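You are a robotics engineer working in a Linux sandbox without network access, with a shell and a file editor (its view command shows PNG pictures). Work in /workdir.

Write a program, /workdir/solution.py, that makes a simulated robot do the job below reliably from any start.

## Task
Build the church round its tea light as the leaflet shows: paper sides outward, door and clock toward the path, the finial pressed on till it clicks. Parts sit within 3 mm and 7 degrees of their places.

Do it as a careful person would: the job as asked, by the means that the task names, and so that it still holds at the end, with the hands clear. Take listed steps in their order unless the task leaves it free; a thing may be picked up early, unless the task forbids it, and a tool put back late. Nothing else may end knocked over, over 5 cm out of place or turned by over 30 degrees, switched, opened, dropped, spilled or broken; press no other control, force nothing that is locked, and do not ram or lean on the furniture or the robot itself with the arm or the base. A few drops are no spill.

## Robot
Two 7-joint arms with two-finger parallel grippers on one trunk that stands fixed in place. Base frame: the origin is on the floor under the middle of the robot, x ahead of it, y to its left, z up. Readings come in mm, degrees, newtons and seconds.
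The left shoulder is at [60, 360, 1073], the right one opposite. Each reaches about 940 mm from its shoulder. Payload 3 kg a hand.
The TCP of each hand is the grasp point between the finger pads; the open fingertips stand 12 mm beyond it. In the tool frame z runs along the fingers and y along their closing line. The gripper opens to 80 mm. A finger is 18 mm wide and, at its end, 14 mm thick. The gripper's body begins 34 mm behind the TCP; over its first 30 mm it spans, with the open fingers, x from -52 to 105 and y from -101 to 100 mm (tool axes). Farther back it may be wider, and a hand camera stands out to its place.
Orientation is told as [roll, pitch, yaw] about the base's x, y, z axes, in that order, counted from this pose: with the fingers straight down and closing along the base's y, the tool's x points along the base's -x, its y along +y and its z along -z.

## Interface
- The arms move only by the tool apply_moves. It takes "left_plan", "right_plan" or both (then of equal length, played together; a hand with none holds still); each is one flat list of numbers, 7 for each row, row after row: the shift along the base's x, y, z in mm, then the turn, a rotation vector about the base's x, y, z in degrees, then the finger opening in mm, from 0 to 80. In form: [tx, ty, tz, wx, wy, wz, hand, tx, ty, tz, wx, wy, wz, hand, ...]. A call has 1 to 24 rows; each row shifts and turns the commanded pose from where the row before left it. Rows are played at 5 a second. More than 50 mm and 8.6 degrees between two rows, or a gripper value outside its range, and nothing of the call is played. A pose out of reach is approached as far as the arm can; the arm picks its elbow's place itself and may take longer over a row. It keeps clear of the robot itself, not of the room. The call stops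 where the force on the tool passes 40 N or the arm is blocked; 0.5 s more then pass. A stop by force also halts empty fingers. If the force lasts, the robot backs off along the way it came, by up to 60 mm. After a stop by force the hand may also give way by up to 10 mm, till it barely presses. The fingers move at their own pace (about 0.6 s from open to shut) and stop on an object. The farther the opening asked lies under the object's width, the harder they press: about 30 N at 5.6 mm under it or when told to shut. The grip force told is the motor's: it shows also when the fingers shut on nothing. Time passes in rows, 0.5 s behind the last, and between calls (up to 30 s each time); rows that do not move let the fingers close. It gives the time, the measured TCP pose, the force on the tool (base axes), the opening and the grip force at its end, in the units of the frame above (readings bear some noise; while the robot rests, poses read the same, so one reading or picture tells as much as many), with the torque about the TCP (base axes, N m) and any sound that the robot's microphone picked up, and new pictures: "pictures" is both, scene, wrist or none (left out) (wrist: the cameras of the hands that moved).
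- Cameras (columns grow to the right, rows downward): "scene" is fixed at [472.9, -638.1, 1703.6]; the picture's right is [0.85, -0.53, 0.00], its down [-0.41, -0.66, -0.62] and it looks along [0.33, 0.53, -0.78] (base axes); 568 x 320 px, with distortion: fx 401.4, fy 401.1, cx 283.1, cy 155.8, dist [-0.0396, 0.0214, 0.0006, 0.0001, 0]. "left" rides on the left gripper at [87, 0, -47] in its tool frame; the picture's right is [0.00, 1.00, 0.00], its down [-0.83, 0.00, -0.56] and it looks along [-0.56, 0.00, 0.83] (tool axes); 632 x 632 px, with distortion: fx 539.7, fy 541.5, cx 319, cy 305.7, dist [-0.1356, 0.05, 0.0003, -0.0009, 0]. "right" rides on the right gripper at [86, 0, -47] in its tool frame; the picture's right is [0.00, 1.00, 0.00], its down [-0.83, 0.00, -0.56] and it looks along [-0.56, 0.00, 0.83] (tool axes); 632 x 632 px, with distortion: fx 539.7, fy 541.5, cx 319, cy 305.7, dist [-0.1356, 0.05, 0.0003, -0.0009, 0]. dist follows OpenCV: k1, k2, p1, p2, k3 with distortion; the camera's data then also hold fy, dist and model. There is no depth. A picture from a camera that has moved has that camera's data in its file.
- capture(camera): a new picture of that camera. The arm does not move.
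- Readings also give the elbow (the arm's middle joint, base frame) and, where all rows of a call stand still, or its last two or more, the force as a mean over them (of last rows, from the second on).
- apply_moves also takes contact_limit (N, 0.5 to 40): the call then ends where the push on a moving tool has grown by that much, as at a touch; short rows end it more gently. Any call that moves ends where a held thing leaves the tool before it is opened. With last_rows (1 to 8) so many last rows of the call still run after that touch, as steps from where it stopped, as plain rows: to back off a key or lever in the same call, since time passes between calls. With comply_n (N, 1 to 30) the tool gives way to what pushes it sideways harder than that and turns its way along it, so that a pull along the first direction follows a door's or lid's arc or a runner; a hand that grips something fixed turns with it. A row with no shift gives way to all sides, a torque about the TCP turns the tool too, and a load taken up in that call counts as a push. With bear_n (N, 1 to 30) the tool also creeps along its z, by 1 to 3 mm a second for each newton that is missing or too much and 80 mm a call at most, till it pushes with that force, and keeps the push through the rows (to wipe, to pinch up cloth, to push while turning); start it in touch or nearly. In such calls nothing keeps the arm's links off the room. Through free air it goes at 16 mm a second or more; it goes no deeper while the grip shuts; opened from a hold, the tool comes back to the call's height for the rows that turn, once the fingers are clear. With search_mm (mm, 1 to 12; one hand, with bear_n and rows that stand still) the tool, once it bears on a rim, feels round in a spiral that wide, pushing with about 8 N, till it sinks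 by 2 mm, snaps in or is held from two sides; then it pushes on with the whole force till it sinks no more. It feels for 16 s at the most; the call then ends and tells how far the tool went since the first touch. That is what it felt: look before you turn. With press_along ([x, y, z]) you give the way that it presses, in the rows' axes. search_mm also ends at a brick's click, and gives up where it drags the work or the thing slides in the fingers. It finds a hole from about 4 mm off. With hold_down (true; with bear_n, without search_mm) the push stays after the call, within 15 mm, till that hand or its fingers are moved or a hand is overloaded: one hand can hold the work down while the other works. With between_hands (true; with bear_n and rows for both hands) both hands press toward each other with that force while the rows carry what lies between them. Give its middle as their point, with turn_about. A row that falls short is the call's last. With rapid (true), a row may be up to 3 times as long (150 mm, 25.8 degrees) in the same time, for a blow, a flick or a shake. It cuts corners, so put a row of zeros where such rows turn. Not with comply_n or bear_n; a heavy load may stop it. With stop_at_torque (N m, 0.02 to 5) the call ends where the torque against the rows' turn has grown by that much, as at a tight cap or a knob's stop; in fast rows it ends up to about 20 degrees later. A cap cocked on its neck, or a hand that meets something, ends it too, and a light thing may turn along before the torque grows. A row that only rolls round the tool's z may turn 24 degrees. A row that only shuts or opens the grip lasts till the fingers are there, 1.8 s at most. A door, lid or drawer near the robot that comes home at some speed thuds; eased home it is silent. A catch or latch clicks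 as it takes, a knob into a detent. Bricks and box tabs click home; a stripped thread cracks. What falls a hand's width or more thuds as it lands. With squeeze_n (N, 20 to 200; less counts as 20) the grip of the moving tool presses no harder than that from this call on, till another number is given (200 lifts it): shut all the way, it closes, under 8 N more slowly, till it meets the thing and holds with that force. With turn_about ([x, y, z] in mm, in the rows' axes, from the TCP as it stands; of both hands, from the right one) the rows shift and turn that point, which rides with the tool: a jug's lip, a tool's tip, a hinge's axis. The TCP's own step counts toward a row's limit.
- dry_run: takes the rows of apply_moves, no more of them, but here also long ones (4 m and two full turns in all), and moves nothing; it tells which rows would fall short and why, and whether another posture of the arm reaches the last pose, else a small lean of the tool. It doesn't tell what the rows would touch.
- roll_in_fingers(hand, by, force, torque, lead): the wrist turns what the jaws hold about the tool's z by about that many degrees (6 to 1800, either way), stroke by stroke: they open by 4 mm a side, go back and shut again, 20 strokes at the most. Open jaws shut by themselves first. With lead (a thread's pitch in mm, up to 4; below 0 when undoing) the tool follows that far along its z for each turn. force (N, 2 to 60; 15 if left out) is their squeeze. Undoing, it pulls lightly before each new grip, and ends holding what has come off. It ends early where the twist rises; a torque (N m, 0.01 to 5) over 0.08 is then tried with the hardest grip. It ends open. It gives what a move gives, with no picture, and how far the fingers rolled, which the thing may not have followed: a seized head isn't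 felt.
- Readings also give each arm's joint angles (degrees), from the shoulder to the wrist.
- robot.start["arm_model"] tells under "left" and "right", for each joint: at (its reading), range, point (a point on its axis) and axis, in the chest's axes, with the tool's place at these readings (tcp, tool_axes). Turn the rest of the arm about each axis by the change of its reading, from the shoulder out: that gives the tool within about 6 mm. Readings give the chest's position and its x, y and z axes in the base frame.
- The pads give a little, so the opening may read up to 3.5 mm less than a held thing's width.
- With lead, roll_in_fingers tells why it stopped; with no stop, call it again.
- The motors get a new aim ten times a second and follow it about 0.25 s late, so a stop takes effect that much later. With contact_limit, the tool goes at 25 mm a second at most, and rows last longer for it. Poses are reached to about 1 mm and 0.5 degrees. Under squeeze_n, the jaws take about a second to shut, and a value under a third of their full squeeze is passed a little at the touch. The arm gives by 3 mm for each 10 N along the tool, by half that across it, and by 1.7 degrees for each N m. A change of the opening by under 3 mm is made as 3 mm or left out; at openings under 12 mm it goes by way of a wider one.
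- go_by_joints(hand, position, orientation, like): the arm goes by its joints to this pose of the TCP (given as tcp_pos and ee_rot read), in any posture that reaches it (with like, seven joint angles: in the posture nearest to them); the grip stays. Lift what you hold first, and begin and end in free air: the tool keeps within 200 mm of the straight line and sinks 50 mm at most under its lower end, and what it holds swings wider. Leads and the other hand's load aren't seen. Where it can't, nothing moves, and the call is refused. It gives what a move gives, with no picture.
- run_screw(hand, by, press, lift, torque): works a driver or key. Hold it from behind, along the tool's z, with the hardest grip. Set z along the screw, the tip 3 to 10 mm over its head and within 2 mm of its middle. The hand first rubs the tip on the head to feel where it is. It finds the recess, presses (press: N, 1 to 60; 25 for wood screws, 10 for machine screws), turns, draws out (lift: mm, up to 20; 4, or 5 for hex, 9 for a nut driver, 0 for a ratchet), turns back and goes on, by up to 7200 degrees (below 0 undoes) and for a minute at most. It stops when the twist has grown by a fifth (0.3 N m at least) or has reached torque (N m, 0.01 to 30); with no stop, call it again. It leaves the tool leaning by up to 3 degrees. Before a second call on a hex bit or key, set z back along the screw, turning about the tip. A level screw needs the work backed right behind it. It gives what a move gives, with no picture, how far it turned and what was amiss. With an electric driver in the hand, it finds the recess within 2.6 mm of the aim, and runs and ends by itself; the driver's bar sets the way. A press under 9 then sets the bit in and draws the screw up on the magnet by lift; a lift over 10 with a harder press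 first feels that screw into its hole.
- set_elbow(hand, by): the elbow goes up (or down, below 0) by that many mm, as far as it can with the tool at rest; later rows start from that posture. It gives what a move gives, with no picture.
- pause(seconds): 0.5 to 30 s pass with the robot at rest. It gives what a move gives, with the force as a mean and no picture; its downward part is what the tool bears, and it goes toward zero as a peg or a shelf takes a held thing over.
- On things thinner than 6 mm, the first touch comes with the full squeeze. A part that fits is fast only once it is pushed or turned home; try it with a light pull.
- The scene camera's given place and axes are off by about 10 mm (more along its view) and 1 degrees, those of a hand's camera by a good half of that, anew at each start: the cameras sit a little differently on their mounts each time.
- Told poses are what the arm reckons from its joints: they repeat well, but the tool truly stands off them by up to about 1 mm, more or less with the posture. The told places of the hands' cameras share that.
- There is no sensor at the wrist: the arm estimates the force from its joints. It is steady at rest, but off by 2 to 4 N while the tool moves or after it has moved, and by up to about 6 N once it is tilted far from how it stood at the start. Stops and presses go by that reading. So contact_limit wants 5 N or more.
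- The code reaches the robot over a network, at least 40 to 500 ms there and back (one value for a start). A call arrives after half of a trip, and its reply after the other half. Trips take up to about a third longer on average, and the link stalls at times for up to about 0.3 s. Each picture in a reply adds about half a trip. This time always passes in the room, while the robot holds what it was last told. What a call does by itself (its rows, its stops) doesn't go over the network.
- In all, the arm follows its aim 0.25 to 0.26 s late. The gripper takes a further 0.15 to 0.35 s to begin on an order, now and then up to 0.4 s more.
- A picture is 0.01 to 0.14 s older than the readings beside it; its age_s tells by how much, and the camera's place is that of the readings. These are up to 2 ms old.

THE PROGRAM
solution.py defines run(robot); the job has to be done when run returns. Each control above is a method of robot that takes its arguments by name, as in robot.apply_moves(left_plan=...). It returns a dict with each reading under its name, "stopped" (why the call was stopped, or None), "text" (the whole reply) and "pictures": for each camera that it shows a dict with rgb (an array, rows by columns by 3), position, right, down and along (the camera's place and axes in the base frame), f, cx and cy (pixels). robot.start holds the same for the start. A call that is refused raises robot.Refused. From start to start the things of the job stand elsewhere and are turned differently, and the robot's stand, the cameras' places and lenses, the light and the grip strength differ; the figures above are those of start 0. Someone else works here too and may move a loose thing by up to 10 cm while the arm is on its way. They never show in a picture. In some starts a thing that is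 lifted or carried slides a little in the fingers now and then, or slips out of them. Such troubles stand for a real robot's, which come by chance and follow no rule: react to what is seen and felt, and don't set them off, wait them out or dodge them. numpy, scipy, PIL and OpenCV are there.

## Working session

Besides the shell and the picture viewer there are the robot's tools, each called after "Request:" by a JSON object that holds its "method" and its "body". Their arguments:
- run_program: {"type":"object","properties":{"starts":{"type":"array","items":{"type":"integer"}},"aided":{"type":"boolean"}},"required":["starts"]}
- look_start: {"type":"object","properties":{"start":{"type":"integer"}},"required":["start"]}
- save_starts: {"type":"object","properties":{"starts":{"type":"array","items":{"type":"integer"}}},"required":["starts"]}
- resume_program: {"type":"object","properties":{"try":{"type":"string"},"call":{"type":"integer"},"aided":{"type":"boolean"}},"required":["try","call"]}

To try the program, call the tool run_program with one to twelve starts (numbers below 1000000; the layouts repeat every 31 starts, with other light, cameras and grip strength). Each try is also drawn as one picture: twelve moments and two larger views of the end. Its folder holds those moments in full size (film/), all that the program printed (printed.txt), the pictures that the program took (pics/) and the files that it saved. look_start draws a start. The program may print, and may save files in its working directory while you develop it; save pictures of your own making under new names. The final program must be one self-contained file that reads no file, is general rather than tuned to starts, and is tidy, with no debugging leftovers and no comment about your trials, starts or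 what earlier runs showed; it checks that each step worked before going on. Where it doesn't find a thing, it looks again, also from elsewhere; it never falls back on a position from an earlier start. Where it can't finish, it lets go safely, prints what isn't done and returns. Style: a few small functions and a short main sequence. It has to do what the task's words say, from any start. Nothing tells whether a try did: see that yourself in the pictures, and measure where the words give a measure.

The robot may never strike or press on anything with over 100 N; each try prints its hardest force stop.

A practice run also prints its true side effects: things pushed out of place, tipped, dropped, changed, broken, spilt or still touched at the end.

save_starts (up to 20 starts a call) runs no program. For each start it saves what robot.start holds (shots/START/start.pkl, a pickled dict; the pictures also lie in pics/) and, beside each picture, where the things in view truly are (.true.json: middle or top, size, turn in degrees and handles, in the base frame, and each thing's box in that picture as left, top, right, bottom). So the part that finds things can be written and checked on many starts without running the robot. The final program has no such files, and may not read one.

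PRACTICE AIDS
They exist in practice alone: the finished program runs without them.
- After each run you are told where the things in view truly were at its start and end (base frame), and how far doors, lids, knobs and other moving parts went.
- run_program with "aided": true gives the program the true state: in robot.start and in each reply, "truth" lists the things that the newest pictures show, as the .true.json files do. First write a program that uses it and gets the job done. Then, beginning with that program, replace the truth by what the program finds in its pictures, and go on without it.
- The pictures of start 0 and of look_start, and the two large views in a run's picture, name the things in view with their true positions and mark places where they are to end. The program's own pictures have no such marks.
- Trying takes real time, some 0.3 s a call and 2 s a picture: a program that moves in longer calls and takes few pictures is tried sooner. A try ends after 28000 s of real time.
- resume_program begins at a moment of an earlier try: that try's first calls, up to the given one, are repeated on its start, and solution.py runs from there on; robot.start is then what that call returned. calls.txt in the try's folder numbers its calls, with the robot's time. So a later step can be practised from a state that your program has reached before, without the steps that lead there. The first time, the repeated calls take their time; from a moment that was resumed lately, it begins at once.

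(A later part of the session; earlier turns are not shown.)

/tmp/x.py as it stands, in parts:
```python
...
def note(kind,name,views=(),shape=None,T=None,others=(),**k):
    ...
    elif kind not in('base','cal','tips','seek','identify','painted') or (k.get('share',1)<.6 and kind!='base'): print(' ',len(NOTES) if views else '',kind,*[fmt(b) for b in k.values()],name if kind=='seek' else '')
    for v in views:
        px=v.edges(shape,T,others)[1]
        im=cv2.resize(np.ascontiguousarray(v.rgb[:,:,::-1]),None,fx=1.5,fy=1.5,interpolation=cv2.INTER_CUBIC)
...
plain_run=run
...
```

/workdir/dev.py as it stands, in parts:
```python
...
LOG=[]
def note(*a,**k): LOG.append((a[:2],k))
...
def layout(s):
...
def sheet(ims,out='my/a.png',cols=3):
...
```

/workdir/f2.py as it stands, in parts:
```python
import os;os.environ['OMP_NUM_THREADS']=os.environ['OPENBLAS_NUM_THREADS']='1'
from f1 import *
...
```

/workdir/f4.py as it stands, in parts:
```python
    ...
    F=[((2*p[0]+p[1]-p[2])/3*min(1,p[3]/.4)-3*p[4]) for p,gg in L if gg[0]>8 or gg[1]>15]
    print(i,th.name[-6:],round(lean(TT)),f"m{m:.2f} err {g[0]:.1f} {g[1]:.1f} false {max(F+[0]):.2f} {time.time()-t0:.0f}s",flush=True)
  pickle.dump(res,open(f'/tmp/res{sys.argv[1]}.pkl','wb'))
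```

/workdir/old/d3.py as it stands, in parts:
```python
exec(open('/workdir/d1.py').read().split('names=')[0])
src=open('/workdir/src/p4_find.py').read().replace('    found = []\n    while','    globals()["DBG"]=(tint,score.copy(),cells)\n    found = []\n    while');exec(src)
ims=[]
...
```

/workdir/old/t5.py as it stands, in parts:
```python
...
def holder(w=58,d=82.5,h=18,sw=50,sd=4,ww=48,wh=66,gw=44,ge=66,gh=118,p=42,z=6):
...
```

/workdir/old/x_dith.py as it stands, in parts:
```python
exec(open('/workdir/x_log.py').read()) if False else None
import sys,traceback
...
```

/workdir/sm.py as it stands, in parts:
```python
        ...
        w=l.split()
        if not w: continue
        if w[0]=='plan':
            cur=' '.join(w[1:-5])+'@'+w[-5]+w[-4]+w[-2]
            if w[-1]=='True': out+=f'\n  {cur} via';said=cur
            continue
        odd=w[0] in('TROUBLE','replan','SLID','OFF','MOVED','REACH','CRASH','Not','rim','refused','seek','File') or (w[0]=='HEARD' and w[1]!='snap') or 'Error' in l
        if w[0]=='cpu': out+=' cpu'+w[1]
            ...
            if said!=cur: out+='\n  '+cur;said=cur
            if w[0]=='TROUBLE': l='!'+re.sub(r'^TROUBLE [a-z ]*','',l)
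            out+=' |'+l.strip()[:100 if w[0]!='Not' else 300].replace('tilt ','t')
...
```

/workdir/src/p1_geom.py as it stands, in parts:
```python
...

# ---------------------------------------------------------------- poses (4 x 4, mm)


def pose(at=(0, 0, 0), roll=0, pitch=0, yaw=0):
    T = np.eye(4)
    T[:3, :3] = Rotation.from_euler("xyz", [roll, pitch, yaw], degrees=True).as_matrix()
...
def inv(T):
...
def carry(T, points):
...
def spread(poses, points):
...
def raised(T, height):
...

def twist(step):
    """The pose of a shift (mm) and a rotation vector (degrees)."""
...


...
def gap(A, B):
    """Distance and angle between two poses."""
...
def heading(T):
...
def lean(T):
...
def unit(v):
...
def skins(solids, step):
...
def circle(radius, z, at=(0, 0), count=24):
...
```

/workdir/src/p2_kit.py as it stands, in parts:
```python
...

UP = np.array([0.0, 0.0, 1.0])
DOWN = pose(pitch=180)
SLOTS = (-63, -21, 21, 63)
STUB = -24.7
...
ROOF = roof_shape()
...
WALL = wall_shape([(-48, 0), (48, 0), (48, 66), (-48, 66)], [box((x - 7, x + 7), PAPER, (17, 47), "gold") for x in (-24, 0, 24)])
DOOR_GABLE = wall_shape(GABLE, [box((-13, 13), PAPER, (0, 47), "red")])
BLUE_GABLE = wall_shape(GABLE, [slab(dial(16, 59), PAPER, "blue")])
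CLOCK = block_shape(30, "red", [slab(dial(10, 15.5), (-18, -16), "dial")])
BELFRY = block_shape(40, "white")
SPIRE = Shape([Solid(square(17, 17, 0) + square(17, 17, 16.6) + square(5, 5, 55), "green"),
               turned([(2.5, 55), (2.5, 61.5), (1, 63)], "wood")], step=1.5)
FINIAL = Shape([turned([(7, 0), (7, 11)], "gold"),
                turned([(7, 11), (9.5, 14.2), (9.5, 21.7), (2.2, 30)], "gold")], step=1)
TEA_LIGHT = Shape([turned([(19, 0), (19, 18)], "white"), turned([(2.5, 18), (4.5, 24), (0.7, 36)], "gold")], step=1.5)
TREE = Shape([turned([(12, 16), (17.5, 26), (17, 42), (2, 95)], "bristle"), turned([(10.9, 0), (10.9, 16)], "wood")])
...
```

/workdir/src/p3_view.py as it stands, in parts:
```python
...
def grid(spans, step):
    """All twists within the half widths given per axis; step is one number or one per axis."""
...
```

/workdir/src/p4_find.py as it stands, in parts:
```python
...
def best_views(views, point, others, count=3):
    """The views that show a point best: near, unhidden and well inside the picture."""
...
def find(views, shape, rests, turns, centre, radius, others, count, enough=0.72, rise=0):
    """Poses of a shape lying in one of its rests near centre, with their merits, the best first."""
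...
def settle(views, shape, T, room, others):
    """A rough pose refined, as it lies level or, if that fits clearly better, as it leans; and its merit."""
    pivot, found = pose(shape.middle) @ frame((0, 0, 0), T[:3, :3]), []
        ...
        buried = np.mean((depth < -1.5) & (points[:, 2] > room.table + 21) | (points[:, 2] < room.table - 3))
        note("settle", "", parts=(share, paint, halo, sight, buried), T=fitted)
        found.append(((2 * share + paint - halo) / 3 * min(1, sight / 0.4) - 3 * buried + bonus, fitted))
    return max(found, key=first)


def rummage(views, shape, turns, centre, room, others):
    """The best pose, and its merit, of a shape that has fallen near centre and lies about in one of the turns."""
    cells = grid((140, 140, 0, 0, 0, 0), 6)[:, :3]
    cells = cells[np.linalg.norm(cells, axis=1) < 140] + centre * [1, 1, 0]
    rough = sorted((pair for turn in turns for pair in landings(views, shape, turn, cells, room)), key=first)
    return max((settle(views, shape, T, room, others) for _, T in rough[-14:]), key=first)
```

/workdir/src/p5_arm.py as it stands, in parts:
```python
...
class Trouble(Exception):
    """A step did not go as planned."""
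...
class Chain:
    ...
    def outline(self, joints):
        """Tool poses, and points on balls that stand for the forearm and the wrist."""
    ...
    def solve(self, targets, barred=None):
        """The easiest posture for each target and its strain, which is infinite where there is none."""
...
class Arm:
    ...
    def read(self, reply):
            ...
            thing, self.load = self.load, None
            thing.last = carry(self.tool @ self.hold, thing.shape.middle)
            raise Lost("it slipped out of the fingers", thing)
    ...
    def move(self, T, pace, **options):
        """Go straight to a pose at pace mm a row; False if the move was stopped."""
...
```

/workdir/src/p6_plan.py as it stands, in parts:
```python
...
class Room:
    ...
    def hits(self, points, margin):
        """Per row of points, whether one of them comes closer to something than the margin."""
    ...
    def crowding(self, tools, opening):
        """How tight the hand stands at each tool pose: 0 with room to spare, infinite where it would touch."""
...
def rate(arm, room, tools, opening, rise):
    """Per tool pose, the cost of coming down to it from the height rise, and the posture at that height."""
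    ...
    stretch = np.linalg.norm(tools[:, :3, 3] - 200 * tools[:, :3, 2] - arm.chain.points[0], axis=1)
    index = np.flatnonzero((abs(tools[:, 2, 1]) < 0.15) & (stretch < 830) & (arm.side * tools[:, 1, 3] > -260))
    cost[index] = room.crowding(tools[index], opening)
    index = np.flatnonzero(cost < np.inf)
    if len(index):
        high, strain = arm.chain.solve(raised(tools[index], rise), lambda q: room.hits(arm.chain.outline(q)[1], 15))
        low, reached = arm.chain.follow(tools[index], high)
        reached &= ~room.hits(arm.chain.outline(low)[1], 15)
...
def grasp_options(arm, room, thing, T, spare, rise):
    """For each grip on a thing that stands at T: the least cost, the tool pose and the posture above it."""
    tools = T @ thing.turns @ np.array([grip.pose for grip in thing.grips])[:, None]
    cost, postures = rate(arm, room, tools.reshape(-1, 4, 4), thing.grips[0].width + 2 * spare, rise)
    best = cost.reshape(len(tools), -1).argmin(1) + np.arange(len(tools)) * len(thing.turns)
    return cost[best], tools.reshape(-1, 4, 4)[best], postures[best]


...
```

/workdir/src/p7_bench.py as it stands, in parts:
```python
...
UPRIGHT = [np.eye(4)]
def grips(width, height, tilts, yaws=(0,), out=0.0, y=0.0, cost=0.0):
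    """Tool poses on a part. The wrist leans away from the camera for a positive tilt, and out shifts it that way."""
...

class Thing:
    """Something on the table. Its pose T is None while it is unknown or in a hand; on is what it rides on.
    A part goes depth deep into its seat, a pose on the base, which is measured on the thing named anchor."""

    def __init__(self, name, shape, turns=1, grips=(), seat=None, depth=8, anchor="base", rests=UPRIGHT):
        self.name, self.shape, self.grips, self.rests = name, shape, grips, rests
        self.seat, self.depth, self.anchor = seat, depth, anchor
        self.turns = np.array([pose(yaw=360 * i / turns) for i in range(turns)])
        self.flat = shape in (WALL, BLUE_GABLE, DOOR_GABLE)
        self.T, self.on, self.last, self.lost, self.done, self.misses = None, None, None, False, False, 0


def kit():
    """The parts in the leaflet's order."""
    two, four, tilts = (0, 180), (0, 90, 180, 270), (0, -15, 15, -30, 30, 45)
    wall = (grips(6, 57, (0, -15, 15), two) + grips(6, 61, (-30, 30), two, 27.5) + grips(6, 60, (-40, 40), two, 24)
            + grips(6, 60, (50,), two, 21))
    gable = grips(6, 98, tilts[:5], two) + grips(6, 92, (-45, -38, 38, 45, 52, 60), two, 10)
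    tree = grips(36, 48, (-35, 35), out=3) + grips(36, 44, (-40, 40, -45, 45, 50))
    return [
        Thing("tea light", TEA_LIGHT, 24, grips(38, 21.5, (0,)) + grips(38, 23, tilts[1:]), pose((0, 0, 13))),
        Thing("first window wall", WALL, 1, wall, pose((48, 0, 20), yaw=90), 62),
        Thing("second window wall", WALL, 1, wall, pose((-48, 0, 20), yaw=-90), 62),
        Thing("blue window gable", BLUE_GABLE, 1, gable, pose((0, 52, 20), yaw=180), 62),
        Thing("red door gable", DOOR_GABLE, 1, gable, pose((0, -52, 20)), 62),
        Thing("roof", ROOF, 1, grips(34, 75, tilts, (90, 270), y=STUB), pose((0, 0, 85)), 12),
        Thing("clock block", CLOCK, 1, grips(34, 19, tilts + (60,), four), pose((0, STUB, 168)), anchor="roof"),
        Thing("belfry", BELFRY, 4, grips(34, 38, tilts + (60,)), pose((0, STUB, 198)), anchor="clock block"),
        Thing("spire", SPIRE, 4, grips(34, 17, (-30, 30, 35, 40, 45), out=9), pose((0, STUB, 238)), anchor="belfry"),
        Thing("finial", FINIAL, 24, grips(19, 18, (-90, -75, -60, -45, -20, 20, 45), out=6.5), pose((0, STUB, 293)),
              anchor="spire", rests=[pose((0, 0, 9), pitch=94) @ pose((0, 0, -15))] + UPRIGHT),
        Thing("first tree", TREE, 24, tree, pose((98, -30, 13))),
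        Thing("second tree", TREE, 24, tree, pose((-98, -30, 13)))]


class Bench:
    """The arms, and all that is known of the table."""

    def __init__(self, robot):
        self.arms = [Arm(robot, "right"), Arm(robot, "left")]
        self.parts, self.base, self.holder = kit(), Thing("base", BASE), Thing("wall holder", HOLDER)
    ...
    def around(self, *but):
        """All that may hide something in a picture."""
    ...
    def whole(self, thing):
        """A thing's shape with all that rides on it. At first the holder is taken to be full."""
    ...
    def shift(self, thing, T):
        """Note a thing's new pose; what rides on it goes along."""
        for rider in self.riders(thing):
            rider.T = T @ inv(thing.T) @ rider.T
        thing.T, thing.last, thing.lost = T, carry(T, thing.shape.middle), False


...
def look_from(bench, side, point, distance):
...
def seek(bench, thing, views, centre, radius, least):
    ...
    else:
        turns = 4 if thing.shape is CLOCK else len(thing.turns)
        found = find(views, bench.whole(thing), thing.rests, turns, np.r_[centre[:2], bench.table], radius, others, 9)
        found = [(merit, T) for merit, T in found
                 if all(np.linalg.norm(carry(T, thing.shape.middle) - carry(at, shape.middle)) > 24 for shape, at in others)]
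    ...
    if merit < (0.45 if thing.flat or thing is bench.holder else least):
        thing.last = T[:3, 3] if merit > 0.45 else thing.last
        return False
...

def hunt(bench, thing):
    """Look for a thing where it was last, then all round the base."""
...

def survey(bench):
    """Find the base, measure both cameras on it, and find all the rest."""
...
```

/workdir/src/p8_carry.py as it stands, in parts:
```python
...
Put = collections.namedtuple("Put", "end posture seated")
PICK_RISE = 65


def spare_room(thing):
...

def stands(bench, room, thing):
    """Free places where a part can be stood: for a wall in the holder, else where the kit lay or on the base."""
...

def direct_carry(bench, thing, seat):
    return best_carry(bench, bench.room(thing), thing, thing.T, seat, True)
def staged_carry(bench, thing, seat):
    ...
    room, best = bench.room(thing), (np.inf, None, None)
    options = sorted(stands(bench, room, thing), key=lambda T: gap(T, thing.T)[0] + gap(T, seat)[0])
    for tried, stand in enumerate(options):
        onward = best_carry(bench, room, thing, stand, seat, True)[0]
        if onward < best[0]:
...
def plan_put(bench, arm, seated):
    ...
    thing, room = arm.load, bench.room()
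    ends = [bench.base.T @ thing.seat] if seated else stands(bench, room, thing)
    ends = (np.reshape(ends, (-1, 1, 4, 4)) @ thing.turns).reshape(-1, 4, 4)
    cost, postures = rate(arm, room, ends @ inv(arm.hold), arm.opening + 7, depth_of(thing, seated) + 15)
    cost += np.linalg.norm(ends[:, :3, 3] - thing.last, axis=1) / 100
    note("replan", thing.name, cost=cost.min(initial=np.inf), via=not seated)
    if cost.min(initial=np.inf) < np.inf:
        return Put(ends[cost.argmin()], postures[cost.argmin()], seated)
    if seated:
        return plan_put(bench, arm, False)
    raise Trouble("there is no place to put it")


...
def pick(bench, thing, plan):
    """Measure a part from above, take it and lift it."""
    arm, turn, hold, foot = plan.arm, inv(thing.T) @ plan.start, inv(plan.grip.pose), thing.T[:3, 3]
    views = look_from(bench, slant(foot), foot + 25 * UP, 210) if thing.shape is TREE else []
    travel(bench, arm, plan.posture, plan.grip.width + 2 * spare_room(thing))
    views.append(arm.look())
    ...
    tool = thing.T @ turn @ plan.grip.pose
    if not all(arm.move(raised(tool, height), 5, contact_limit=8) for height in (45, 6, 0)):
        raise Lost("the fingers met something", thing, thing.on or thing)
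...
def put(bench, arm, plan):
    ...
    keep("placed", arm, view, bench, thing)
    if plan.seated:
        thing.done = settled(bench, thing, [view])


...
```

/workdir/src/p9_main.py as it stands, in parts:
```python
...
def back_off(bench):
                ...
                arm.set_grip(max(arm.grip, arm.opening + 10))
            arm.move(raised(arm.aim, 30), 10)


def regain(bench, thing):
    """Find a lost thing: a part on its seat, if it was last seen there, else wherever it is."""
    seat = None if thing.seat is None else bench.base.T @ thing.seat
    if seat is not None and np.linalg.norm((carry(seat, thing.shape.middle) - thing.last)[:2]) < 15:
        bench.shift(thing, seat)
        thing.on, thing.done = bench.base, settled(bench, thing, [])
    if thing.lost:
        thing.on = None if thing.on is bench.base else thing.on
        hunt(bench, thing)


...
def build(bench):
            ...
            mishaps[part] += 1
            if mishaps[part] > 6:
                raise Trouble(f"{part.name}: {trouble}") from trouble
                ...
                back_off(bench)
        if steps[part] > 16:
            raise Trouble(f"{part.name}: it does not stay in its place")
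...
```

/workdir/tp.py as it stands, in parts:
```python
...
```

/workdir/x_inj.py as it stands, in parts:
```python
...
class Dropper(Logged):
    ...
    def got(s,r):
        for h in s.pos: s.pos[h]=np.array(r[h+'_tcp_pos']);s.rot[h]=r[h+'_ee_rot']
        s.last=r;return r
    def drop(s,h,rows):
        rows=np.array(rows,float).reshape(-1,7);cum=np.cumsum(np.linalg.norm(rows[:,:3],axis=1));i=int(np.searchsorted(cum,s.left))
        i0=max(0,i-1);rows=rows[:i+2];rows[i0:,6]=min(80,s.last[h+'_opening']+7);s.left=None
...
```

```bash
cd /workdir && python3 - <<'E'
def sub(f,a,b):
    s=open(f).read();assert s.count(a)==1,(f,a,s.count(a));open(f,'w').write(s.replace(a,b))
f='src/p4_find.py'
sub(f,'''def rummage(views, shape, turns, centre, room, others):
    """The best pose, and its merit, of a shape that has fallen near centre and lies about in one of the turns."""
    cells = grid((140, 140, 0, 0, 0, 0), 6)[:, :3]
    cells = cells[np.linalg.norm(cells, axis=1) < 140] + centre * [1, 1, 0]
''','''def rummage(views, shape, turns, centre, radius, room, others):
    """The merit and the pose of a shape that has fallen near centre and lies about in one of the turns."""
    cells = grid((radius, radius, 0, 0, 0, 0), 6 if radius > 50 else 3)[:, :3]
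    cells = cells[np.linalg.norm(cells, axis=1) < radius] + centre * [1, 1, 0]
''')
sub(f,'''    """A rough pose refined, as it lies level or, if that fits clearly better, as it leans; and its merit."""''',
'''    """The merit and the pose that refine a rough one: level or, if that fits clearly better, leaning."""''')
sub(f,'''        note("settle", "", parts=(share, paint, halo, sight, buried), T=fitted)\n''','')
f='src/p1_geom.py'
sub(f,'''def twist(step):''','''def backed(tool, distance):
    """A tool pose drawn back as steeply as the pads allow."""
    return pose(distance * unit(UP - tool[2, 1] * tool[:3, 1])) @ tool


def twist(step):''')
sub(f,'''# ---------------------------------------------------------------- poses (4 x 4, mm)

''','''# ---------------------------------------------------------------- poses (4 x 4, mm)

UP = np.array([0.0, 0.0, 1.0])

''')
sub('src/p2_kit.py','UP = np.array([0.0, 0.0, 1.0])\n','')
f='src/p6_plan.py'
sub(f,'''(abs(tools[:, 2, 1]) < 0.15) & (stretch < 830) & (arm.side * tools[:, 1, 3] > -260))
    cost[index] = room.crowding(tools[index], opening)
''','''(abs(tools[:, 2, 1]) < 0.75) & (stretch < 830) & (arm.side * tools[:, 1, 3] > -260))
    cost[index] = room.crowding(tools[index], opening) + 8 * abs(tools[index, 2, 1])
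''')
sub(f,'''        high, strain = arm.chain.solve(raised(tools[index], rise), lambda q: room.hits(arm.chain.outline(q)[1], 15))
''','''        above = np.array([backed(tool, rise) for tool in tools[index]])
        high, strain = arm.chain.solve(above, lambda joints: room.hits(arm.chain.outline(joints)[1], 15))
''')
sub(f,'''    tools = T @ thing.turns @ np.array([grip.pose for grip in thing.grips])[:, None]
    cost, postures = rate(arm, room, tools.reshape(-1, 4, 4), thing.grips[0].width + 2 * spare, rise)
    best = cost.reshape(len(tools), -1).argmin(1) + np.arange(len(tools)) * len(thing.turns)
    return cost[best], tools.reshape(-1, 4, 4)[best], postures[best]
''','''    turns = T @ thing.turns
    turns = turns[abs(turns[:, 2, 1]) < abs(turns[:, 2, 1]).min() + 0.2]
    tools = turns @ np.array([grip.pose for grip in thing.grips])[:, None]
    cost, postures = rate(arm, room, tools.reshape(-1, 4, 4), thing.grips[0].width + 2 * spare, rise)
    best = cost.reshape(len(tools), -1).argmin(1) + np.arange(len(tools)) * len(turns)
    return cost[best], tools.reshape(-1, 4, 4)[best], postures[best]
''')
f='src/p7_bench.py'
s=open(f).read()
a=s.index('class Thing:');b=s.index('class Bench:')
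s=s[:a]+'''class Thing:
    """Something on the table. Its pose T is None while it is unknown or in a hand; on is what it rides on.
    A part goes depth deep into its seat, a pose on the base, which is measured on the thing named anchor.
    Tips are the angles by which it leans once it has fallen over."""

    def __init__(self, name, shape, turns=1, grips=(), seat=None, depth=8, anchor="base", tips=()):
        self.name, self.shape, self.grips, self.tips = name, shape, grips, tips
        self.seat, self.depth, self.anchor = seat, depth, anchor
        self.turns = np.array([pose(yaw=360 * i / turns) for i in range(turns)])
        self.alike = 4 if shape is CLOCK else turns
        self.flat = shape in (WALL, BLUE_GABLE, DOOR_GABLE)
        self.T, self.on, self.last, self.lost, self.done, self.misses = None, None, None, False, False, 0

    @property
    def middle(self):
        """Where its middle was last."""
        return carry(self.last, self.shape.middle)

    def laid(self, turn):
        """An orientation, placed so that the thing rests on the level 0 with its middle over the origin."""
        return pose(-np.r_[carry(turn, self.shape.middle)[:2], carry(turn, self.shape.corners)[:, 2].min()]) @ turn

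    def falls(self, yaw):
        """The orientations in which it may come down, from a yaw on. A wall may also have sunk into a slot."""
        tips = [pose(pitch=tip) for tip in (0, *self.tips)]
        if self.flat:
            tips = [pose(roll=side * roll) for roll in (22, 45, 68, 90) for side in (-1, 1)]
            tips += [pose((0, 0, z), pitch=pitch) for pitch in (0, -20, 20) for z in (0, -12)]
        return [pose(yaw=yaw + step) @ tip for tip in tips for step in range(0, 360 if lean(tip) else 360 // self.alike, 15)]


def kit():
    """The parts in the leaflet's order."""
    two, four, tilts, steep = (0, 180), (0, 90, 180, 270), (0, -15, 15, -30, 30, 45), (-45, -60, 60, -75, 75, -90, 90)
    light = grips(38, 21.5, (0,)) + grips(38, 23, tilts[1:]) + grips(38, 12, steep + (-120, 120), out=2, cost=2)
    wall = (grips(6, 57, (0, -15, 15), two) + grips(6, 61, (-30, 30), two, 27.5) + grips(6, 60, (-40, 40), two, 24)
            + grips(6, 60, (50,), two, 21))
    gable = grips(6, 98, tilts[:5], two) + grips(6, 92, (-45, -38, 38, 45, 52, 60), two, 10)
    clock = grips(34, 19, tilts, four) + grips(34, 19, steep, four, 3, cost=1)
    belfry = grips(34, 38, tilts) + grips(34, 33, steep, out=3, cost=1)
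    spire = grips(34, 17, (-30, 30, 35, 40, 45), out=9) + grips(34, 16, (-62, -75, 77, -90, 90, -107, 107), out=4, cost=1)
    finial = grips(19, 18, (-90, -75, -60, -45, -20, 20, 45), out=6.5)
    tree = grips(36, 48, (-35, 35), out=3) + grips(36, 44, (-40, 40, -45, 45, 50)) + grips(36, 38, steep[1:], cost=2)
    return [
        Thing("tea light", TEA_LIGHT, 24, light, pose((0, 0, 13)), tips=(90, 136)),
        Thing("first window wall", WALL, 1, wall, pose((48, 0, 20), yaw=90), 62),
        Thing("second window wall", WALL, 1, wall, pose((-48, 0, 20), yaw=-90), 62),
        Thing("blue window gable", BLUE_GABLE, 1, gable, pose((0, 52, 20), yaw=180), 62),
        Thing("red door gable", DOOR_GABLE, 1, gable, pose((0, -52, 20)), 62),
        Thing("roof", ROOF, 1, grips(34, 75, tilts, (90, 270), y=STUB), pose((0, 0, 85)), 12),
        Thing("clock block", CLOCK, 1, clock, pose((0, STUB, 168)), anchor="roof", tips=(90,)),
        Thing("belfry", BELFRY, 4, belfry, pose((0, STUB, 198)), anchor="clock block", tips=(90,)),
        Thing("spire", SPIRE, 4, spire, pose((0, STUB, 238)), anchor="belfry", tips=(107,)),
        Thing("finial", FINIAL, 24, finial, pose((0, STUB, 293)), anchor="spire", tips=(94,)),
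        Thing("first tree", TREE, 24, tree, pose((98, -30, 13)), tips=(71,)),
        Thing("second tree", TREE, 24, tree, pose((-98, -30, 13)), tips=(71,))]


'''+s[b:]
open(f,'w').write(s)
sub(f,'''            rider.T = T @ inv(thing.T) @ rider.T
        thing.T, thing.last, thing.lost = T, carry(T, thing.shape.middle), False
''','''            rider.T = rider.last = T @ inv(thing.T) @ rider.T
        thing.T, thing.last, thing.lost = T, T, False
''')
sub('src/p5_arm.py','thing.last = carry(self.tool @ self.hold, thing.shape.middle)','thing.last = self.tool @ self.hold')
sub(f,'''        turns = 4 if thing.shape is CLOCK else len(thing.turns)
        found = find(views, bench.whole(thing), thing.rests, turns, np.r_[centre[:2], bench.table], radius, others, 9)
''','''        rests = [thing.laid(pose(pitch=94))] * (thing.shape is FINIAL) + UPRIGHT
        found = find(views, bench.whole(thing), rests, thing.alike, np.r_[centre[:2], bench.table], radius, others, 9)
''')
sub(f,"thing.last = T[:3, 3] if merit > 0.45 else thing.last","thing.last = T if merit > 0.45 else thing.last")
s=open(f).read()
a=s.index('def hunt(');b=s.index('def survey(')
s=s[:a]+'''def round_base(bench):
    places = [(330, 0), (-330, 0), (250, 170), (-250, 170), (450, 100), (-450, 100), (250, -70), (-250, -70)]
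    return [carry(bench.base.T, (x, y, 0)) for x, y in places]


def hunt(bench, thing):
    """Look for a thing that stands as the kit was laid out: where it was last, then all round the base."""
    points = round_base(bench)
    if thing.flat or thing.last is not None:
        last = np.r_[(bench.holder if thing.flat else thing).middle[:2], bench.table]
        points = [last] * 2 + sorted(points, key=lambda point: np.linalg.norm(point - last))[:0 if thing.flat else 8]
    for i, point in enumerate(points):
        views = look_from(bench, slant(point) if i % 2 else UP, point, 390)
        if views and seek(bench, thing, views, point, 260, 0.58):
            return
    raise Trouble(f"the {thing.name} is nowhere to be seen")


def look_round(bench, point, distance, bearings):
    """Pictures of a point from several sides, counted in degrees from the robot's."""
    return [view for yaw in bearings for view in look_from(bench, carry(pose(yaw=yaw), slant(point)), point, distance)]


def retrieve(bench, part):
    """Look for a part that may have fallen and lie anyhow: where it was last, round there, then all round the base."""
    last, turns = np.r_[part.middle[:2], bench.table], part.falls(heading(bench.holder.T))
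    room, others = bench.room(part), bench.around(part)
    ring = sorted(np.array(circle(200, 0, count=6)) + last, key=lambda point: -point[0])
    for point in [last] + ring + round_base(bench):
        views = look_round(bench, point + 15 * UP, 350, (-80, 0, 80))
        merit, T = rummage(views, part.shape, turns, point, 140, room, others) if views else (0, None)
        note("rummage", part.name, views[:1], part.shape, T, others, share=merit)
        if merit > (0.42 if part.shape is TREE else 0.55):
            point = carry(T, part.shape.middle)
            views = best_views(views, point, others, 2) + look_round(bench, point, 260, (-45, 130))
            merit, T = rummage(views, part.shape, turns, point, 22, room, others)
            note("closer", part.name, views[-1:], part.shape, T, others, share=merit, lean=lean(T), at=T[:3, 3])
            if merit > (0.55 if part.shape is TREE else 0.7):
                fronts = [T @ pose(yaw=yaw) for yaw in range(0, 360, 180 if part.flat else 90)]
                bench.shift(part, identify(bench, part, fronts, views) if part.shape.marks else T)
                part.on = None
                return
    raise Trouble(f"the {part.name} is nowhere to be seen")


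'''+s[b:]
open(f,'w').write(s)
f='src/p8_carry.py'
s=open(f).read()
a=s.index('def stands(');b=s.index('def direct_carry(')
s=s[:a]+'''def stands(bench, room, thing, tip):
    """Free places where a part can be put, leaning by the angle tip: for a wall in the holder, else where
    the kit lay or on the base."""
    if thing.flat:
        return empty_slots(bench, thing)
    places = [(a + b) / 2 for a in bench.places for b in bench.places if np.linalg.norm(a - b) < 200]
    places = list({tuple(np.rint(place[:2] / 35)): np.r_[place[:2], bench.table] for place in places}.values())
    places += list(carry(bench.base.T, [(x, y, 20) for x in (-98, 98) for y in (20, 50) if tip == 0]))
    back = unit(np.cross(thing.last[:3, 2], UP)) * (lean(thing.last) - tip)
    rest = thing.laid(twist(np.r_[0, 0, 0, back]) @ thing.last)
    yaws = range(0, 360 if tip else 360 // len(thing.turns), 45)
    poses = np.array([pose(place, yaw=yaw) @ rest for place in places for yaw in yaws])
    return list(poses[~room.hits(spread(raised(poses, 11), skins(thing.shape.solids, 8)), 14)])


def stand_tips(thing):
    """The angles at which a part may be put down. One that lay can be laid again or, if squat, left to tip upright."""
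    if lean(thing.last) < 40 or thing.flat:
        return (0,)
    return (0, *thing.tips[:1]) + (TIPPING,) * (thing.shape in (TEA_LIGHT, CLOCK, BELFRY))


'''+s[b:]
open(f,'w').write(s)
sub(f,'PICK_RISE = 65\n','PICK_RISE = 65\nTIPPING = 24\n')
sub(f,'''    options = sorted(stands(bench, room, thing), key=lambda T: gap(T, thing.T)[0] + gap(T, seat)[0])
    for tried, stand in enumerate(options):
''','''    options = [stand for tip in stand_tips(thing) for stand in stands(bench, room, thing, tip)]
    for tried, stand in enumerate(sorted(options, key=lambda T: gap(T, thing.T)[0] + gap(T, seat)[0])):
''')
sub(f,'''    ends = [bench.base.T @ thing.seat] if seated else stands(bench, room, thing)
    ends = (np.reshape(ends, (-1, 1, 4, 4)) @ thing.turns).reshape(-1, 4, 4)
    cost, postures = rate(arm, room, ends @ inv(arm.hold), arm.opening + 7, depth_of(thing, seated) + 15)
    cost += np.linalg.norm(ends[:, :3, 3] - thing.last, axis=1) / 100
    note("replan", thing.name, cost=cost.min(initial=np.inf), via=not seated)
    if cost.min(initial=np.inf) < np.inf:
        return Put(ends[cost.argmin()], postures[cost.argmin()], seated)
    if seated:
        return plan_put(bench, arm, False)
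    raise Trouble("there is no place to put it")
''','''    for tip in [None] * seated + list(stand_tips(thing)):
        ends = [bench.base.T @ thing.seat] if tip is None else stands(bench, room, thing, tip)
        ends = (np.reshape(ends, (-1, 1, 4, 4)) @ thing.turns).reshape(-1, 4, 4)
        ends = ends[abs((ends @ inv(arm.hold))[:, 2, 1]) < 0.15]
        cost, postures = rate(arm, room, ends @ inv(arm.hold), arm.opening + 7, depth_of(thing, tip is None) + 15)
        cost += np.linalg.norm(ends[:, :3, 3] - thing.middle, axis=1) / 100
        note("replan", thing.name, cost=cost.min(initial=np.inf), tip=str(tip))
        if cost.min(initial=np.inf) < np.inf:
            return Put(ends[cost.argmin()], postures[cost.argmin()], tip is None)
    raise Trouble("there is no place to put it")
''')
sub(f,"arm.move(raised(tool, height), 5, contact_limit=8)","arm.move(backed(tool, height), 5, contact_limit=8)")
sub(f,'''    arm, turn, hold, foot = plan.arm, inv(thing.T) @ plan.start, inv(plan.grip.pose), thing.T[:3, 3]
    views = look_from(bench, slant(foot), foot + 25 * UP, 210) if thing.shape is TREE else []
''','''    arm, turn, hold, low = plan.arm, inv(thing.T) @ plan.start, inv(plan.grip.pose), carry(thing.T, 25 * UP)
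    views = look_from(bench, slant(low), low, 210) if thing.shape is TREE else []
''')
sub(f,'''    if plan.seated:
        thing.done = settled(bench, thing, [view])
''','''    thing.lost = abs(lean(end) - TIPPING) < 5
    if plan.seated:
        thing.done = settled(bench, thing, [view])
''')
f='src/p9_main.py'
sub(f,'''            arm.move(raised(arm.aim, 30), 10)
''','''            if arm.tool[2, 3] < bench.table + 340:
                arm.move(raised(arm.aim, 30), 10)
''')
sub(f,'''    seat = None if thing.seat is None else bench.base.T @ thing.seat
    if seat is not None and np.linalg.norm((carry(seat, thing.shape.middle) - thing.last)[:2]) < 15:
        bench.shift(thing, seat)
        thing.on, thing.done = bench.base, settled(bench, thing, [])
    if thing.lost:
        thing.on = None if thing.on is bench.base else thing.on
        hunt(bench, thing)
''','''    if thing.seat is None:
        return hunt(bench, thing)
    seat = bench.base.T @ thing.seat
    if np.linalg.norm((carry(seat, thing.shape.middle) - thing.middle)[:2]) < 15:
        bench.shift(thing, seat)
        thing.on, thing.done = bench.base, settled(bench, thing, [])
    if thing.lost:
        retrieve(bench, thing)
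''')
sub(f,"mishaps[part] > 6","mishaps[part] > 8")
sub(f,"steps[part] > 16","steps[part] > 24")
E
grep -n "\.last" src/*.py | grep -v "thing.last = \|thing.last\[:3, 2\]" | cut -c1-150
cat > t7.py <<'E'
import os;os.environ['OMP_NUM_THREADS']=os.environ['OPENBLAS_NUM_THREADS']='1'
from dev import *
rng=np.random.default_rng(int(sys.argv[1]))
for name in sys.argv[3:]:
  out=name+':';t0=time.time()
  for n in range(int(sys.argv[2])):
    s=int(rng.integers(31));b=layout(s)
    if b.holder.T is None or b.base.T is None: continue
    p=[q for q in b.parts if name in q.name][0]
    if p.T is None: continue
    for q in b.parts[:b.parts.index(p)]: b.shift(q,b.base.T@q.seat);q.done=True
    for q in b.parts:
        if q.T is None or (q.shape is p.shape and q is not p and not q.done): q.done=True
    room=b.room(p)
    while True:
        T=pose(np.r_[p.T[:2,3]+rng.normal(0,55,2),910],yaw=rng.uniform(0,360))@p.laid(pose(pitch=p.tips[0])@pose(yaw=90*rng.integers(4)*(p.shape is CLOCK)))
        if not room.hits(carry(raised(T,2),skins(p.shape.solids,4))[None],1)[0]: break
    b.shift(p,T);out+=f' {s}'
    try:
        for _ in range(4):
            a,u=plan_carry(b,p);k=LOG[-1][1];out+=f'{a.arm.name[0].upper()}{k["tilt"]}/{k["cost"]:.0f}'+('' if u.seated else f'>{lean(u.end):.0f}>')
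            E=u.end
            if abs(lean(E)-24)<5: E=pose(np.r_[E[:2,3],910])@p.laid(twist(np.r_[0,0,0,unit(np.cross(E[:3,2],UP))*lean(E)])@E)
            b.shift(p,E)
            if u.seated: break
    except Trouble as e: out+=f'XXX{np.round(T[:2,3])}'
  print(out,f'{time.time()-t0:.0f}s',flush=True)
E
(python3 t7.py 1 14 "first tree" belfry finial > /tmp/o1 2>&1) & timeout 550 python3 t7.py 2 14 spire clock light > /tmp/o2 2>&1; wait; cat /tmp/o1 /tmp/o2
```

```text
src/p7_bench.py:24:        self.T, self.on, self.last, self.lost, self.done, self.misses = None, None, None, False, False, 0
src/p7_bench.py:29:        return carry(self.last, self.shape.middle)
src/p7_bench.py:112:            rider.T = rider.last = T @ inv(thing.T) @ rider.T
src/p7_bench.py:113:        thing.T, thing.last, thing.lost = T, T, False
src/p7_bench.py:334:    if thing.flat or thing.last is not None:
src/p8_carry.py:42:    rest = thing.laid(twist(np.r_[0, 0, 0, back]) @ thing.last)
src/p8_carry.py:50:    if lean(thing.last) < 40 or thing.flat:
src/p8_carry.py:82:            thing.last, twin.last = twin.last, thing.last
Traceback (most recent call last):
  File "/workdir/t7.py", line 21, in <module>
    a,u=plan_carry(b,p);k=LOG[-1][1];out+=f'{a.arm.name[0].upper()}{k["tilt"]}/{k["cost"]:.0f}'+('' if u.seated else f'>{lean(u.end):.0f}>')
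        ~~~~~~~~~~^^^^^
  File "<string>", line 77, in plan_carry
  File "<string>", line 78, in <genexpr>
  File "<string>", line 62, in staged_carry
  File "<string>", line 40, in stands
  File "<string>", line 36, in carry
ValueError: matmul: Input operand 1 has a mismatch in its core dimension 0, with gufunc signature (n?,k),(k,m?)->(n?,m?) (size 3 is different from 0)
Traceback (most recent call last):
  File "/workdir/t7.py", line 21, in <module>
    a,u=plan_carry(b,p);k=LOG[-1][1];out+=f'{a.arm.name[0].upper()}{k["tilt"]}/{k["cost"]:.0f}'+('' if u.seated else f'>{lean(u.end):.0f}>')
        ~~~~~~~~~~^^^^^
  File "<string>", line 77, in plan_carry
  File "<string>", line 78, in <genexpr>
  File "<string>", line 62, in staged_carry
  File "<string>", line 40, in stands
  File "<string>", line 36, in carry
ValueError: matmul: Input operand 1 has a mismatch in its core dimension 0, with gufunc signature (n?,k),(k,m?)->(n?,m?) (size 3 is different from 0)
```

```bash
cd /workdir && python3 - <<'E'
def sub(f,a,b):
    s=open(f).read();assert s.count(a)==1,(f,a,s.count(a));open(f,'w').write(s.replace(a,b))
sub('src/p8_carry.py',"places += list(carry(bench.base.T, [(x, y, 20) for x in (-98, 98) for y in (20, 50) if tip == 0]))","places += [carry(bench.base.T, (x, y, 20)) for x in (-98, 98) for y in (20, 50) if tip == 0]")
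E
(timeout 550 python3 t7.py 1 14 "first tree" belfry finial > /tmp/o1 2>&1) & timeout 550 python3 t7.py 2 14 spire clock light > /tmp/o2 2>&1; wait; cat /tmp/o1 /tmp/o2
```

```text
first tree: 14XXX[894. 302.] 7L45/2 17L35/2 10L45/1 4L45/1 1L50/2 2L50/2 9L75/8>0>R35/2 14L60/6 24L45/1 2L40/2 28s
belfry: 7R60/3 21R60/3 1R60/3 27R60/3 14XXX[ 852. -243.] 27XXX[ 493. -233.] 14R60/3 5R60/3 13R60/4 22R60/3 2R60/3 46s
finial: 30R75/3 7R60/3 11R60/3 18R60/3 13XXX[ 883. -494.] 8R60/3 30R60/3 18R60/3 2R75/3 15R60/3 16R60/3 9R75/3 7R60/2 29s
spire: 25R62/3 10XXX[ 897. -377.] 17R75/3 13R75/4 29R90/5 10XXX[ 868. -301.] 9R75/4 12XXX[ 526. -135.] 13R75/4 15R75/3 8R75/3 8R90/4 33s
clock: 24R60/3 30R90/7>90>R60/4 25R75/4 15R60/4 5R60/3 30XXX[ 848. -382.] 7R60/4 18L45/4 7R45/3>24>R0/0 24R60/3 35s
light: 13R45/5>24>R0/0 28R60/8>24>R0/0 17R45/4>24>R0/0 7R75/6>24>R0/0 29R45/6>24>R0/0 15XXX[ 701. -404.] 18XXX[ 632. -241.] 17R60/6>24>R0/0 8L45/5>24>R0/0 16L75/10>24>R0/0 7L60/7>24>R0/0 11XXX[ 862. -311.] 88s
```

```bash
cd /workdir && python3 - <<'E'
s=open('t7.py').read()
s=s.replace("""except Trouble as e: out+=f'XXX{np.round(T[:2,3])}'""","""except Trouble as e:
        out+='XXX'
        for sp in(8,5,3): out+=str([int((grasp_options(a,room,p,p.T,sp,65)[0]<99).sum()) for a in b.arms])
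        H=room.maps[0];im=cv2.applyColorMap(np.clip((H-910)*3,0,255).astype('u1'),cv2.COLORMAP_JET)
        for so in p.shape.solids: cv2.fillConvexPoly(im,cv2.convexHull((carry(p.T,so.corners)[:,:2]-room.origin)[:,::-1].astype('i4')),(255,255,255))
        c=(p.middle[:2]-room.origin)[::-1];cv2.imwrite(f'/tmp/xxx_{name[:4]}{n}.png',cv2.getRectSubPix(im,(300,300),tuple(c))[::-1,::-1])""")
open('t7.py','w').write(s)
E
rm -f /tmp/xxx*; (timeout 550 python3 t7.py 1 14 "first tree" belfry finial > /tmp/o1 2>&1) & timeout 550 python3 t7.py 2 14 spire clock light > /tmp/o2 2>&1; wait; cat /tmp/o1 /tmp/o2 | grep -o "^[a-z ]*:\|[0-9]*XXX\(\[[^]]*\]\)*" | tr '\n' ' '; python3 -c "
from dev import *
ims=[]
for f in sorted(glob.glob('/tmp/xxx*')): im=cv2.imread(f);cv2.putText(im,f[9:-4],(3,15),0,.5,(0,255,255));ims.append(im)
sheet(ims,cols=4)"
```

```text
first tree: 14XXX[0, 0][0, 0][0, 0] belfry: 14XXX[0, 0][0, 0][0, 0] 27XXX[0, 0][0, 0][0, 0] finial: 13XXX[0, 0][0, 0][0, 0] spire: 10XXX[0, 0][0, 0][0, 0] 10XXX[0, 0][0, 0][0, 0] 12XXX[0, 0][0, 0][0, 0] clock: 30XXX[0, 0][0, 0][0, 0] light: 15XXX[3, 0][2, 0][1, 0] 18XXX[2, 0][2, 0][2, 0] 11XXX[0, 0][0, 0][0, 0] 
```

View /workdir/my/a.png

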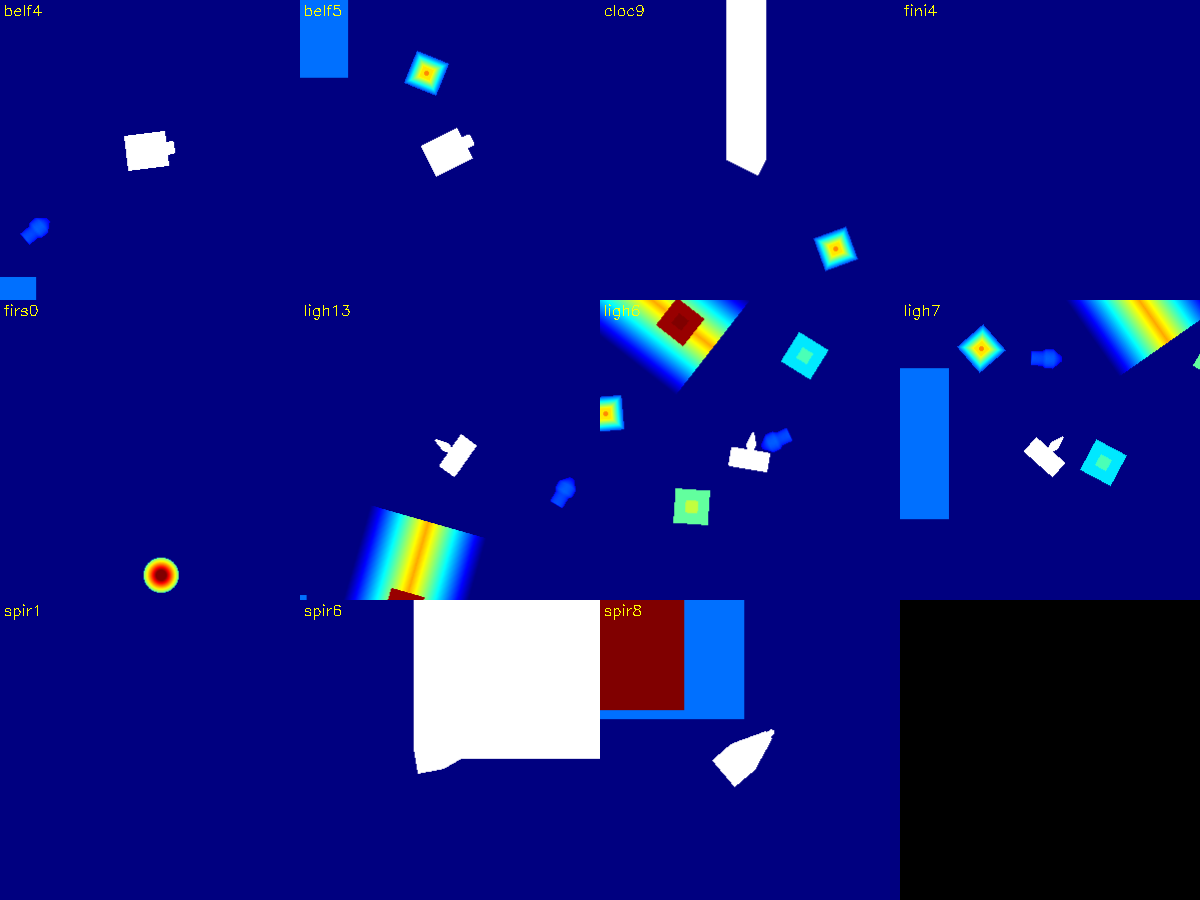

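```bash
cd /workdir && python3 - <<'E'
def sub(f,a,b):
    s=open(f).read();assert s.count(a)==1,(f,a,s.count(a));open(f,'w').write(s.replace(a,b))
sub('src/p6_plan.py','''    turns = T @ thing.turns
    turns = turns[abs(turns[:, 2, 1]) < abs(turns[:, 2, 1]).min() + 0.2]
    tools = turns @ np.array''','''    tools = T @ thing.turns @ np.array''')
sub('src/p6_plan.py','np.arange(len(tools)) * len(turns)','np.arange(len(tools)) * len(thing.turns)')
s=open('sm.py').read()
s=s.replace("'seek','File')","'seek','File','INJECT','closer','rummage')").replace("if w[0]=='TROUBLE': l=","if w[0]=='INJECT': l='INJ'\n            if w[0]=='TROUBLE': l=").replace("        if not w: continue\n","        if not w: continue\n        if w[0].isdigit() and w[1] in('closer','rummage'): w=w[1:]\n")
s=s.replace("if w[-1]=='True': out+=f'\\n  {cur} via';said=cur","if w[-1]=='True' or float(w[-2])>55: out+=f'\\n  {cur}'+' via'*(w[-1]=='True');said=cur")
open('sm.py','w').write(s)
E
cat > x_rec.py <<'E'
def run(robot):
    rng=np.random.default_rng(seed_of(robot));t0=time.process_time()
    for names in (['first tree','second tree'],['spire','spire','clock block','belfry','roof','finial'],):
        DROPS[names[rng.integers(len(names))]]=[rng.uniform(120,300)]
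    try: plain_run(Dropper(robot))
    except Exception: print('CRASH',traceback.format_exc()[-700:])
    print('cpu',round(time.process_time()-t0))
    pickle.dump(KEPT,open('kept.pkl','wb'))
E
python3 - <<'E'
s=open('/workdir/x_inj.py').read()
s=s.replace("        s.last=r;return r","        s.last=r\n        if 'left the tool' in str(r['stopped']): s.left=None\n        return r")
open('/workdir/x_inj.py','w').write(s)
s=open('/workdir/x_log.py').read()
s=s.replace("    for v in views:\n        px=","    for v in views if T is not None else ():\n        px=")
open('/workdir/x_log.py','w').write(s)
E
cat > mk.sh <<'E'
cd /workdir; cat x_log.py x_inj.py $1 > /tmp/x.py && python3 build.py /tmp/x.py
E
cat > fin.py <<'E'
# judge the end state from the last truth seen in the tape
import sys,glob
from dev import *
from tp import tape
E
sh mk.sh x_rec.py
```

```text
1904 lines
```

Request:
{"method": "run_program", "body": {"starts": [6,8], "aided": true}}

```text
start 6: the program ran to its end; ended at 1047 s after 653 calls; force stops 0; side effects: none; picture: runs/030_start6/film.png
truly, at the start (base frame, mm): church base middle [652.0, -32.0, 951.0], turned -90.0 degrees; battery tea light middle [900.0, -295.0, 928.0], turned -150.0 degrees; window wall middle [646.0, 192.0, 949.0], turned -97.0 degrees; window wall middle [687.0, 187.0, 949.0], turned -97.0 degrees; red door gable middle [729.0, 181.0, 975.0], turned -97.0 degrees; blue window gable middle [771.0, 176.0, 975.0], turned -97.0 degrees; church roof middle [716.0, -270.0, 955.0], turned -126.0 degrees; clock block middle [587.0, -275.0, 929.0], turned -82.0 degrees; belfry middle [578.0, -357.0, 934.0], turned -90.0 degrees; spire middle [651.0, -376.0, 941.0], turned -78.0 degrees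; snowy tree middle [854.0, 234.0, 957.0], turned -166.0 degrees; snowy tree middle [788.0, 297.0, 957.0], turned 53.0 degrees; finial middle [801.0, -427.0, 919.0], turned 68.0 degrees; red mailer middle [387.0, 620.0, 911.0], turned -45.0 degrees; red mailer right outer wall middle [480.0, 526.0, 911.0], turned to -0.0 degrees (shut 90.0, open 0.0); red mailer right front ear middle [410.0, 475.0, 911.0], turned to -0.0 degrees (shut 90.0, open 0.0)
truly, at the end (base frame, mm): church base middle [652.0, -32.0, 951.0], turned -90.0 degrees; window wall middle [652.0, 16.0, 963.0], turned -180.0 degrees; church roof middle [651.0, -31.0, 1040.0], turned -90.0 degrees; clock block middle [626.0, -31.0, 1097.0], turned -87.0 degrees; belfry middle [627.0, -110.0, 959.0], turned 158.0 degrees; spire middle [666.0, -145.0, 945.0], turned -161.0 degrees; snowy tree middle [622.0, 66.0, 970.0], turned 103.0 degrees; snowy tree middle [590.0, -138.0, 959.0], turned 114.0 degrees; finial middle [672.0, -181.0, 930.0], turned -2.0 degrees; red mailer right inner wall middle [533.0, 474.0, 911.0], turned to 0.0 degrees (shut 90.0, open 0.0)
truly, parts that move: red mailer right outer wall turns from 90 (shut) to 0 (open) degrees: -0 at the start, -0 to -0 on the way, -0 at the end; red mailer right front ear turns from 90 (shut) to 0 (open) degrees: -0 at the start, -0 to -0 on the way, -0 at the end; red mailer front wall turns from 90 (shut) to 0 (open) degrees: 0 at the start, 0 to 0 on the way, 0 at the end; red mailer right inner wall turns from 90 (shut) to 0 (open) degrees: 0 at the start, 0 to 0 on the way, 0 at the end; red mailer right wall top turns from 90 (shut) to 0 (open) degrees: 0 at the start, 0 to 0 on the way, 0 at the end

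start 8: the program ran to its end; ended at 1531 s after 588 calls; force stops 0; side effects: none; picture: runs/030_start8/film.png
truly, at the start (base frame, mm): church base middle [723.0, -32.0, 951.0], turned -90.0 degrees; battery tea light middle [648.0, -208.0, 928.0], turned -50.0 degrees; window wall middle [748.0, 191.0, 949.0], turned -79.0 degrees; window wall middle [789.0, 200.0, 949.0], turned -79.0 degrees; red door gable middle [830.0, 208.0, 975.0], turned -79.0 degrees; blue window gable middle [871.0, 216.0, 975.0], turned -79.0 degrees; church roof middle [772.0, -256.0, 955.0], turned -90.0 degrees; clock block middle [657.0, -316.0, 929.0], turned 38.0 degrees; belfry middle [787.0, -418.0, 934.0], turned -118.0 degrees; spire middle [702.0, -391.0, 941.0], turned 47.0 degrees; snowy tree middle [639.0, 262.0, 957.0], turned -145.0 degrees; snowy tree middle [880.0, 412.0, 957.0], turned 119.0 degrees; finial middle [793.0, -495.0, 919.0], turned -60.0 degrees; house ornament middle [622.0, 354.0, 919.0], turned -40.0 degrees; wall holder middle [810.0, 204.0, 919.0], turned -79.0 degrees; glitter tin middle [691.0, 422.0, 919.0], turned -45.0 degrees
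truly, at the end (base frame, mm): church base middle [723.0, -32.0, 951.0], turned -90.0 degrees; window wall middle [723.0, -80.0, 963.0], turned 0.0 degrees; window wall middle [723.0, 16.0, 963.0], turned -180.0 degrees; red door gable middle [854.0, 86.0, 952.0], turned 102.0 degrees; blue window gable middle [774.0, -32.0, 989.0], turned 90.0 degrees; church roof middle [772.0, -256.0, 955.0], turned -90.0 degrees; clock block middle [657.0, -316.0, 929.0], turned 38.0 degrees; belfry middle [787.0, -418.0, 934.0], turned -118.0 degrees; spire middle [702.0, -391.0, 941.0], turned 47.0 degrees; snowy tree middle [639.0, 262.0, 957.0], turned -145.0 degrees; snowy tree middle [880.0, 412.0, 957.0], turned 119.0 degrees; finial middle [793.0, -495.0, 919.0], turned -60.0 degrees; red mailer front wall middle [395.0, 558.0, 911.0], turned to 0.0 degrees (shut 90.0, open 0.0); red mailer right front ear middle [480.0, 475.0, 911.0], turned to -0.0 degrees (shut 90.0, open 0.0); red mailer right outer wall middle [551.0, 526.0, 911.0], turned to -0.0 degrees (shut 90.0, open 0.0)
truly, parts that move: red mailer front wall turns from 90 (shut) to 0 (open) degrees: 0 at the start, 0 to 0 on the way, 0 at the end; red mailer right front ear turns from 90 (shut) to 0 (open) degrees: -0 at the start, -0 to -0 on the way, -0 at the end; red mailer right outer wall turns from 90 (shut) to 0 (open) degrees: -0 at the start, -0 to -0 on the way, -0 at the end; red mailer right inner wall turns from 90 (shut) to 0 (open) degrees: 0 at the start, 0 to 0 on the way, 0 at the end; red mailer right wall top turns from 90 (shut) to 0 (open) degrees: 0 at the start, 0 to 0 on the way, 0 at the end; red mailer left front ear turns from 90 (shut) to 0 (open) degrees: -0 at the start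, -0 to -0 on the way, -0 at the end
```

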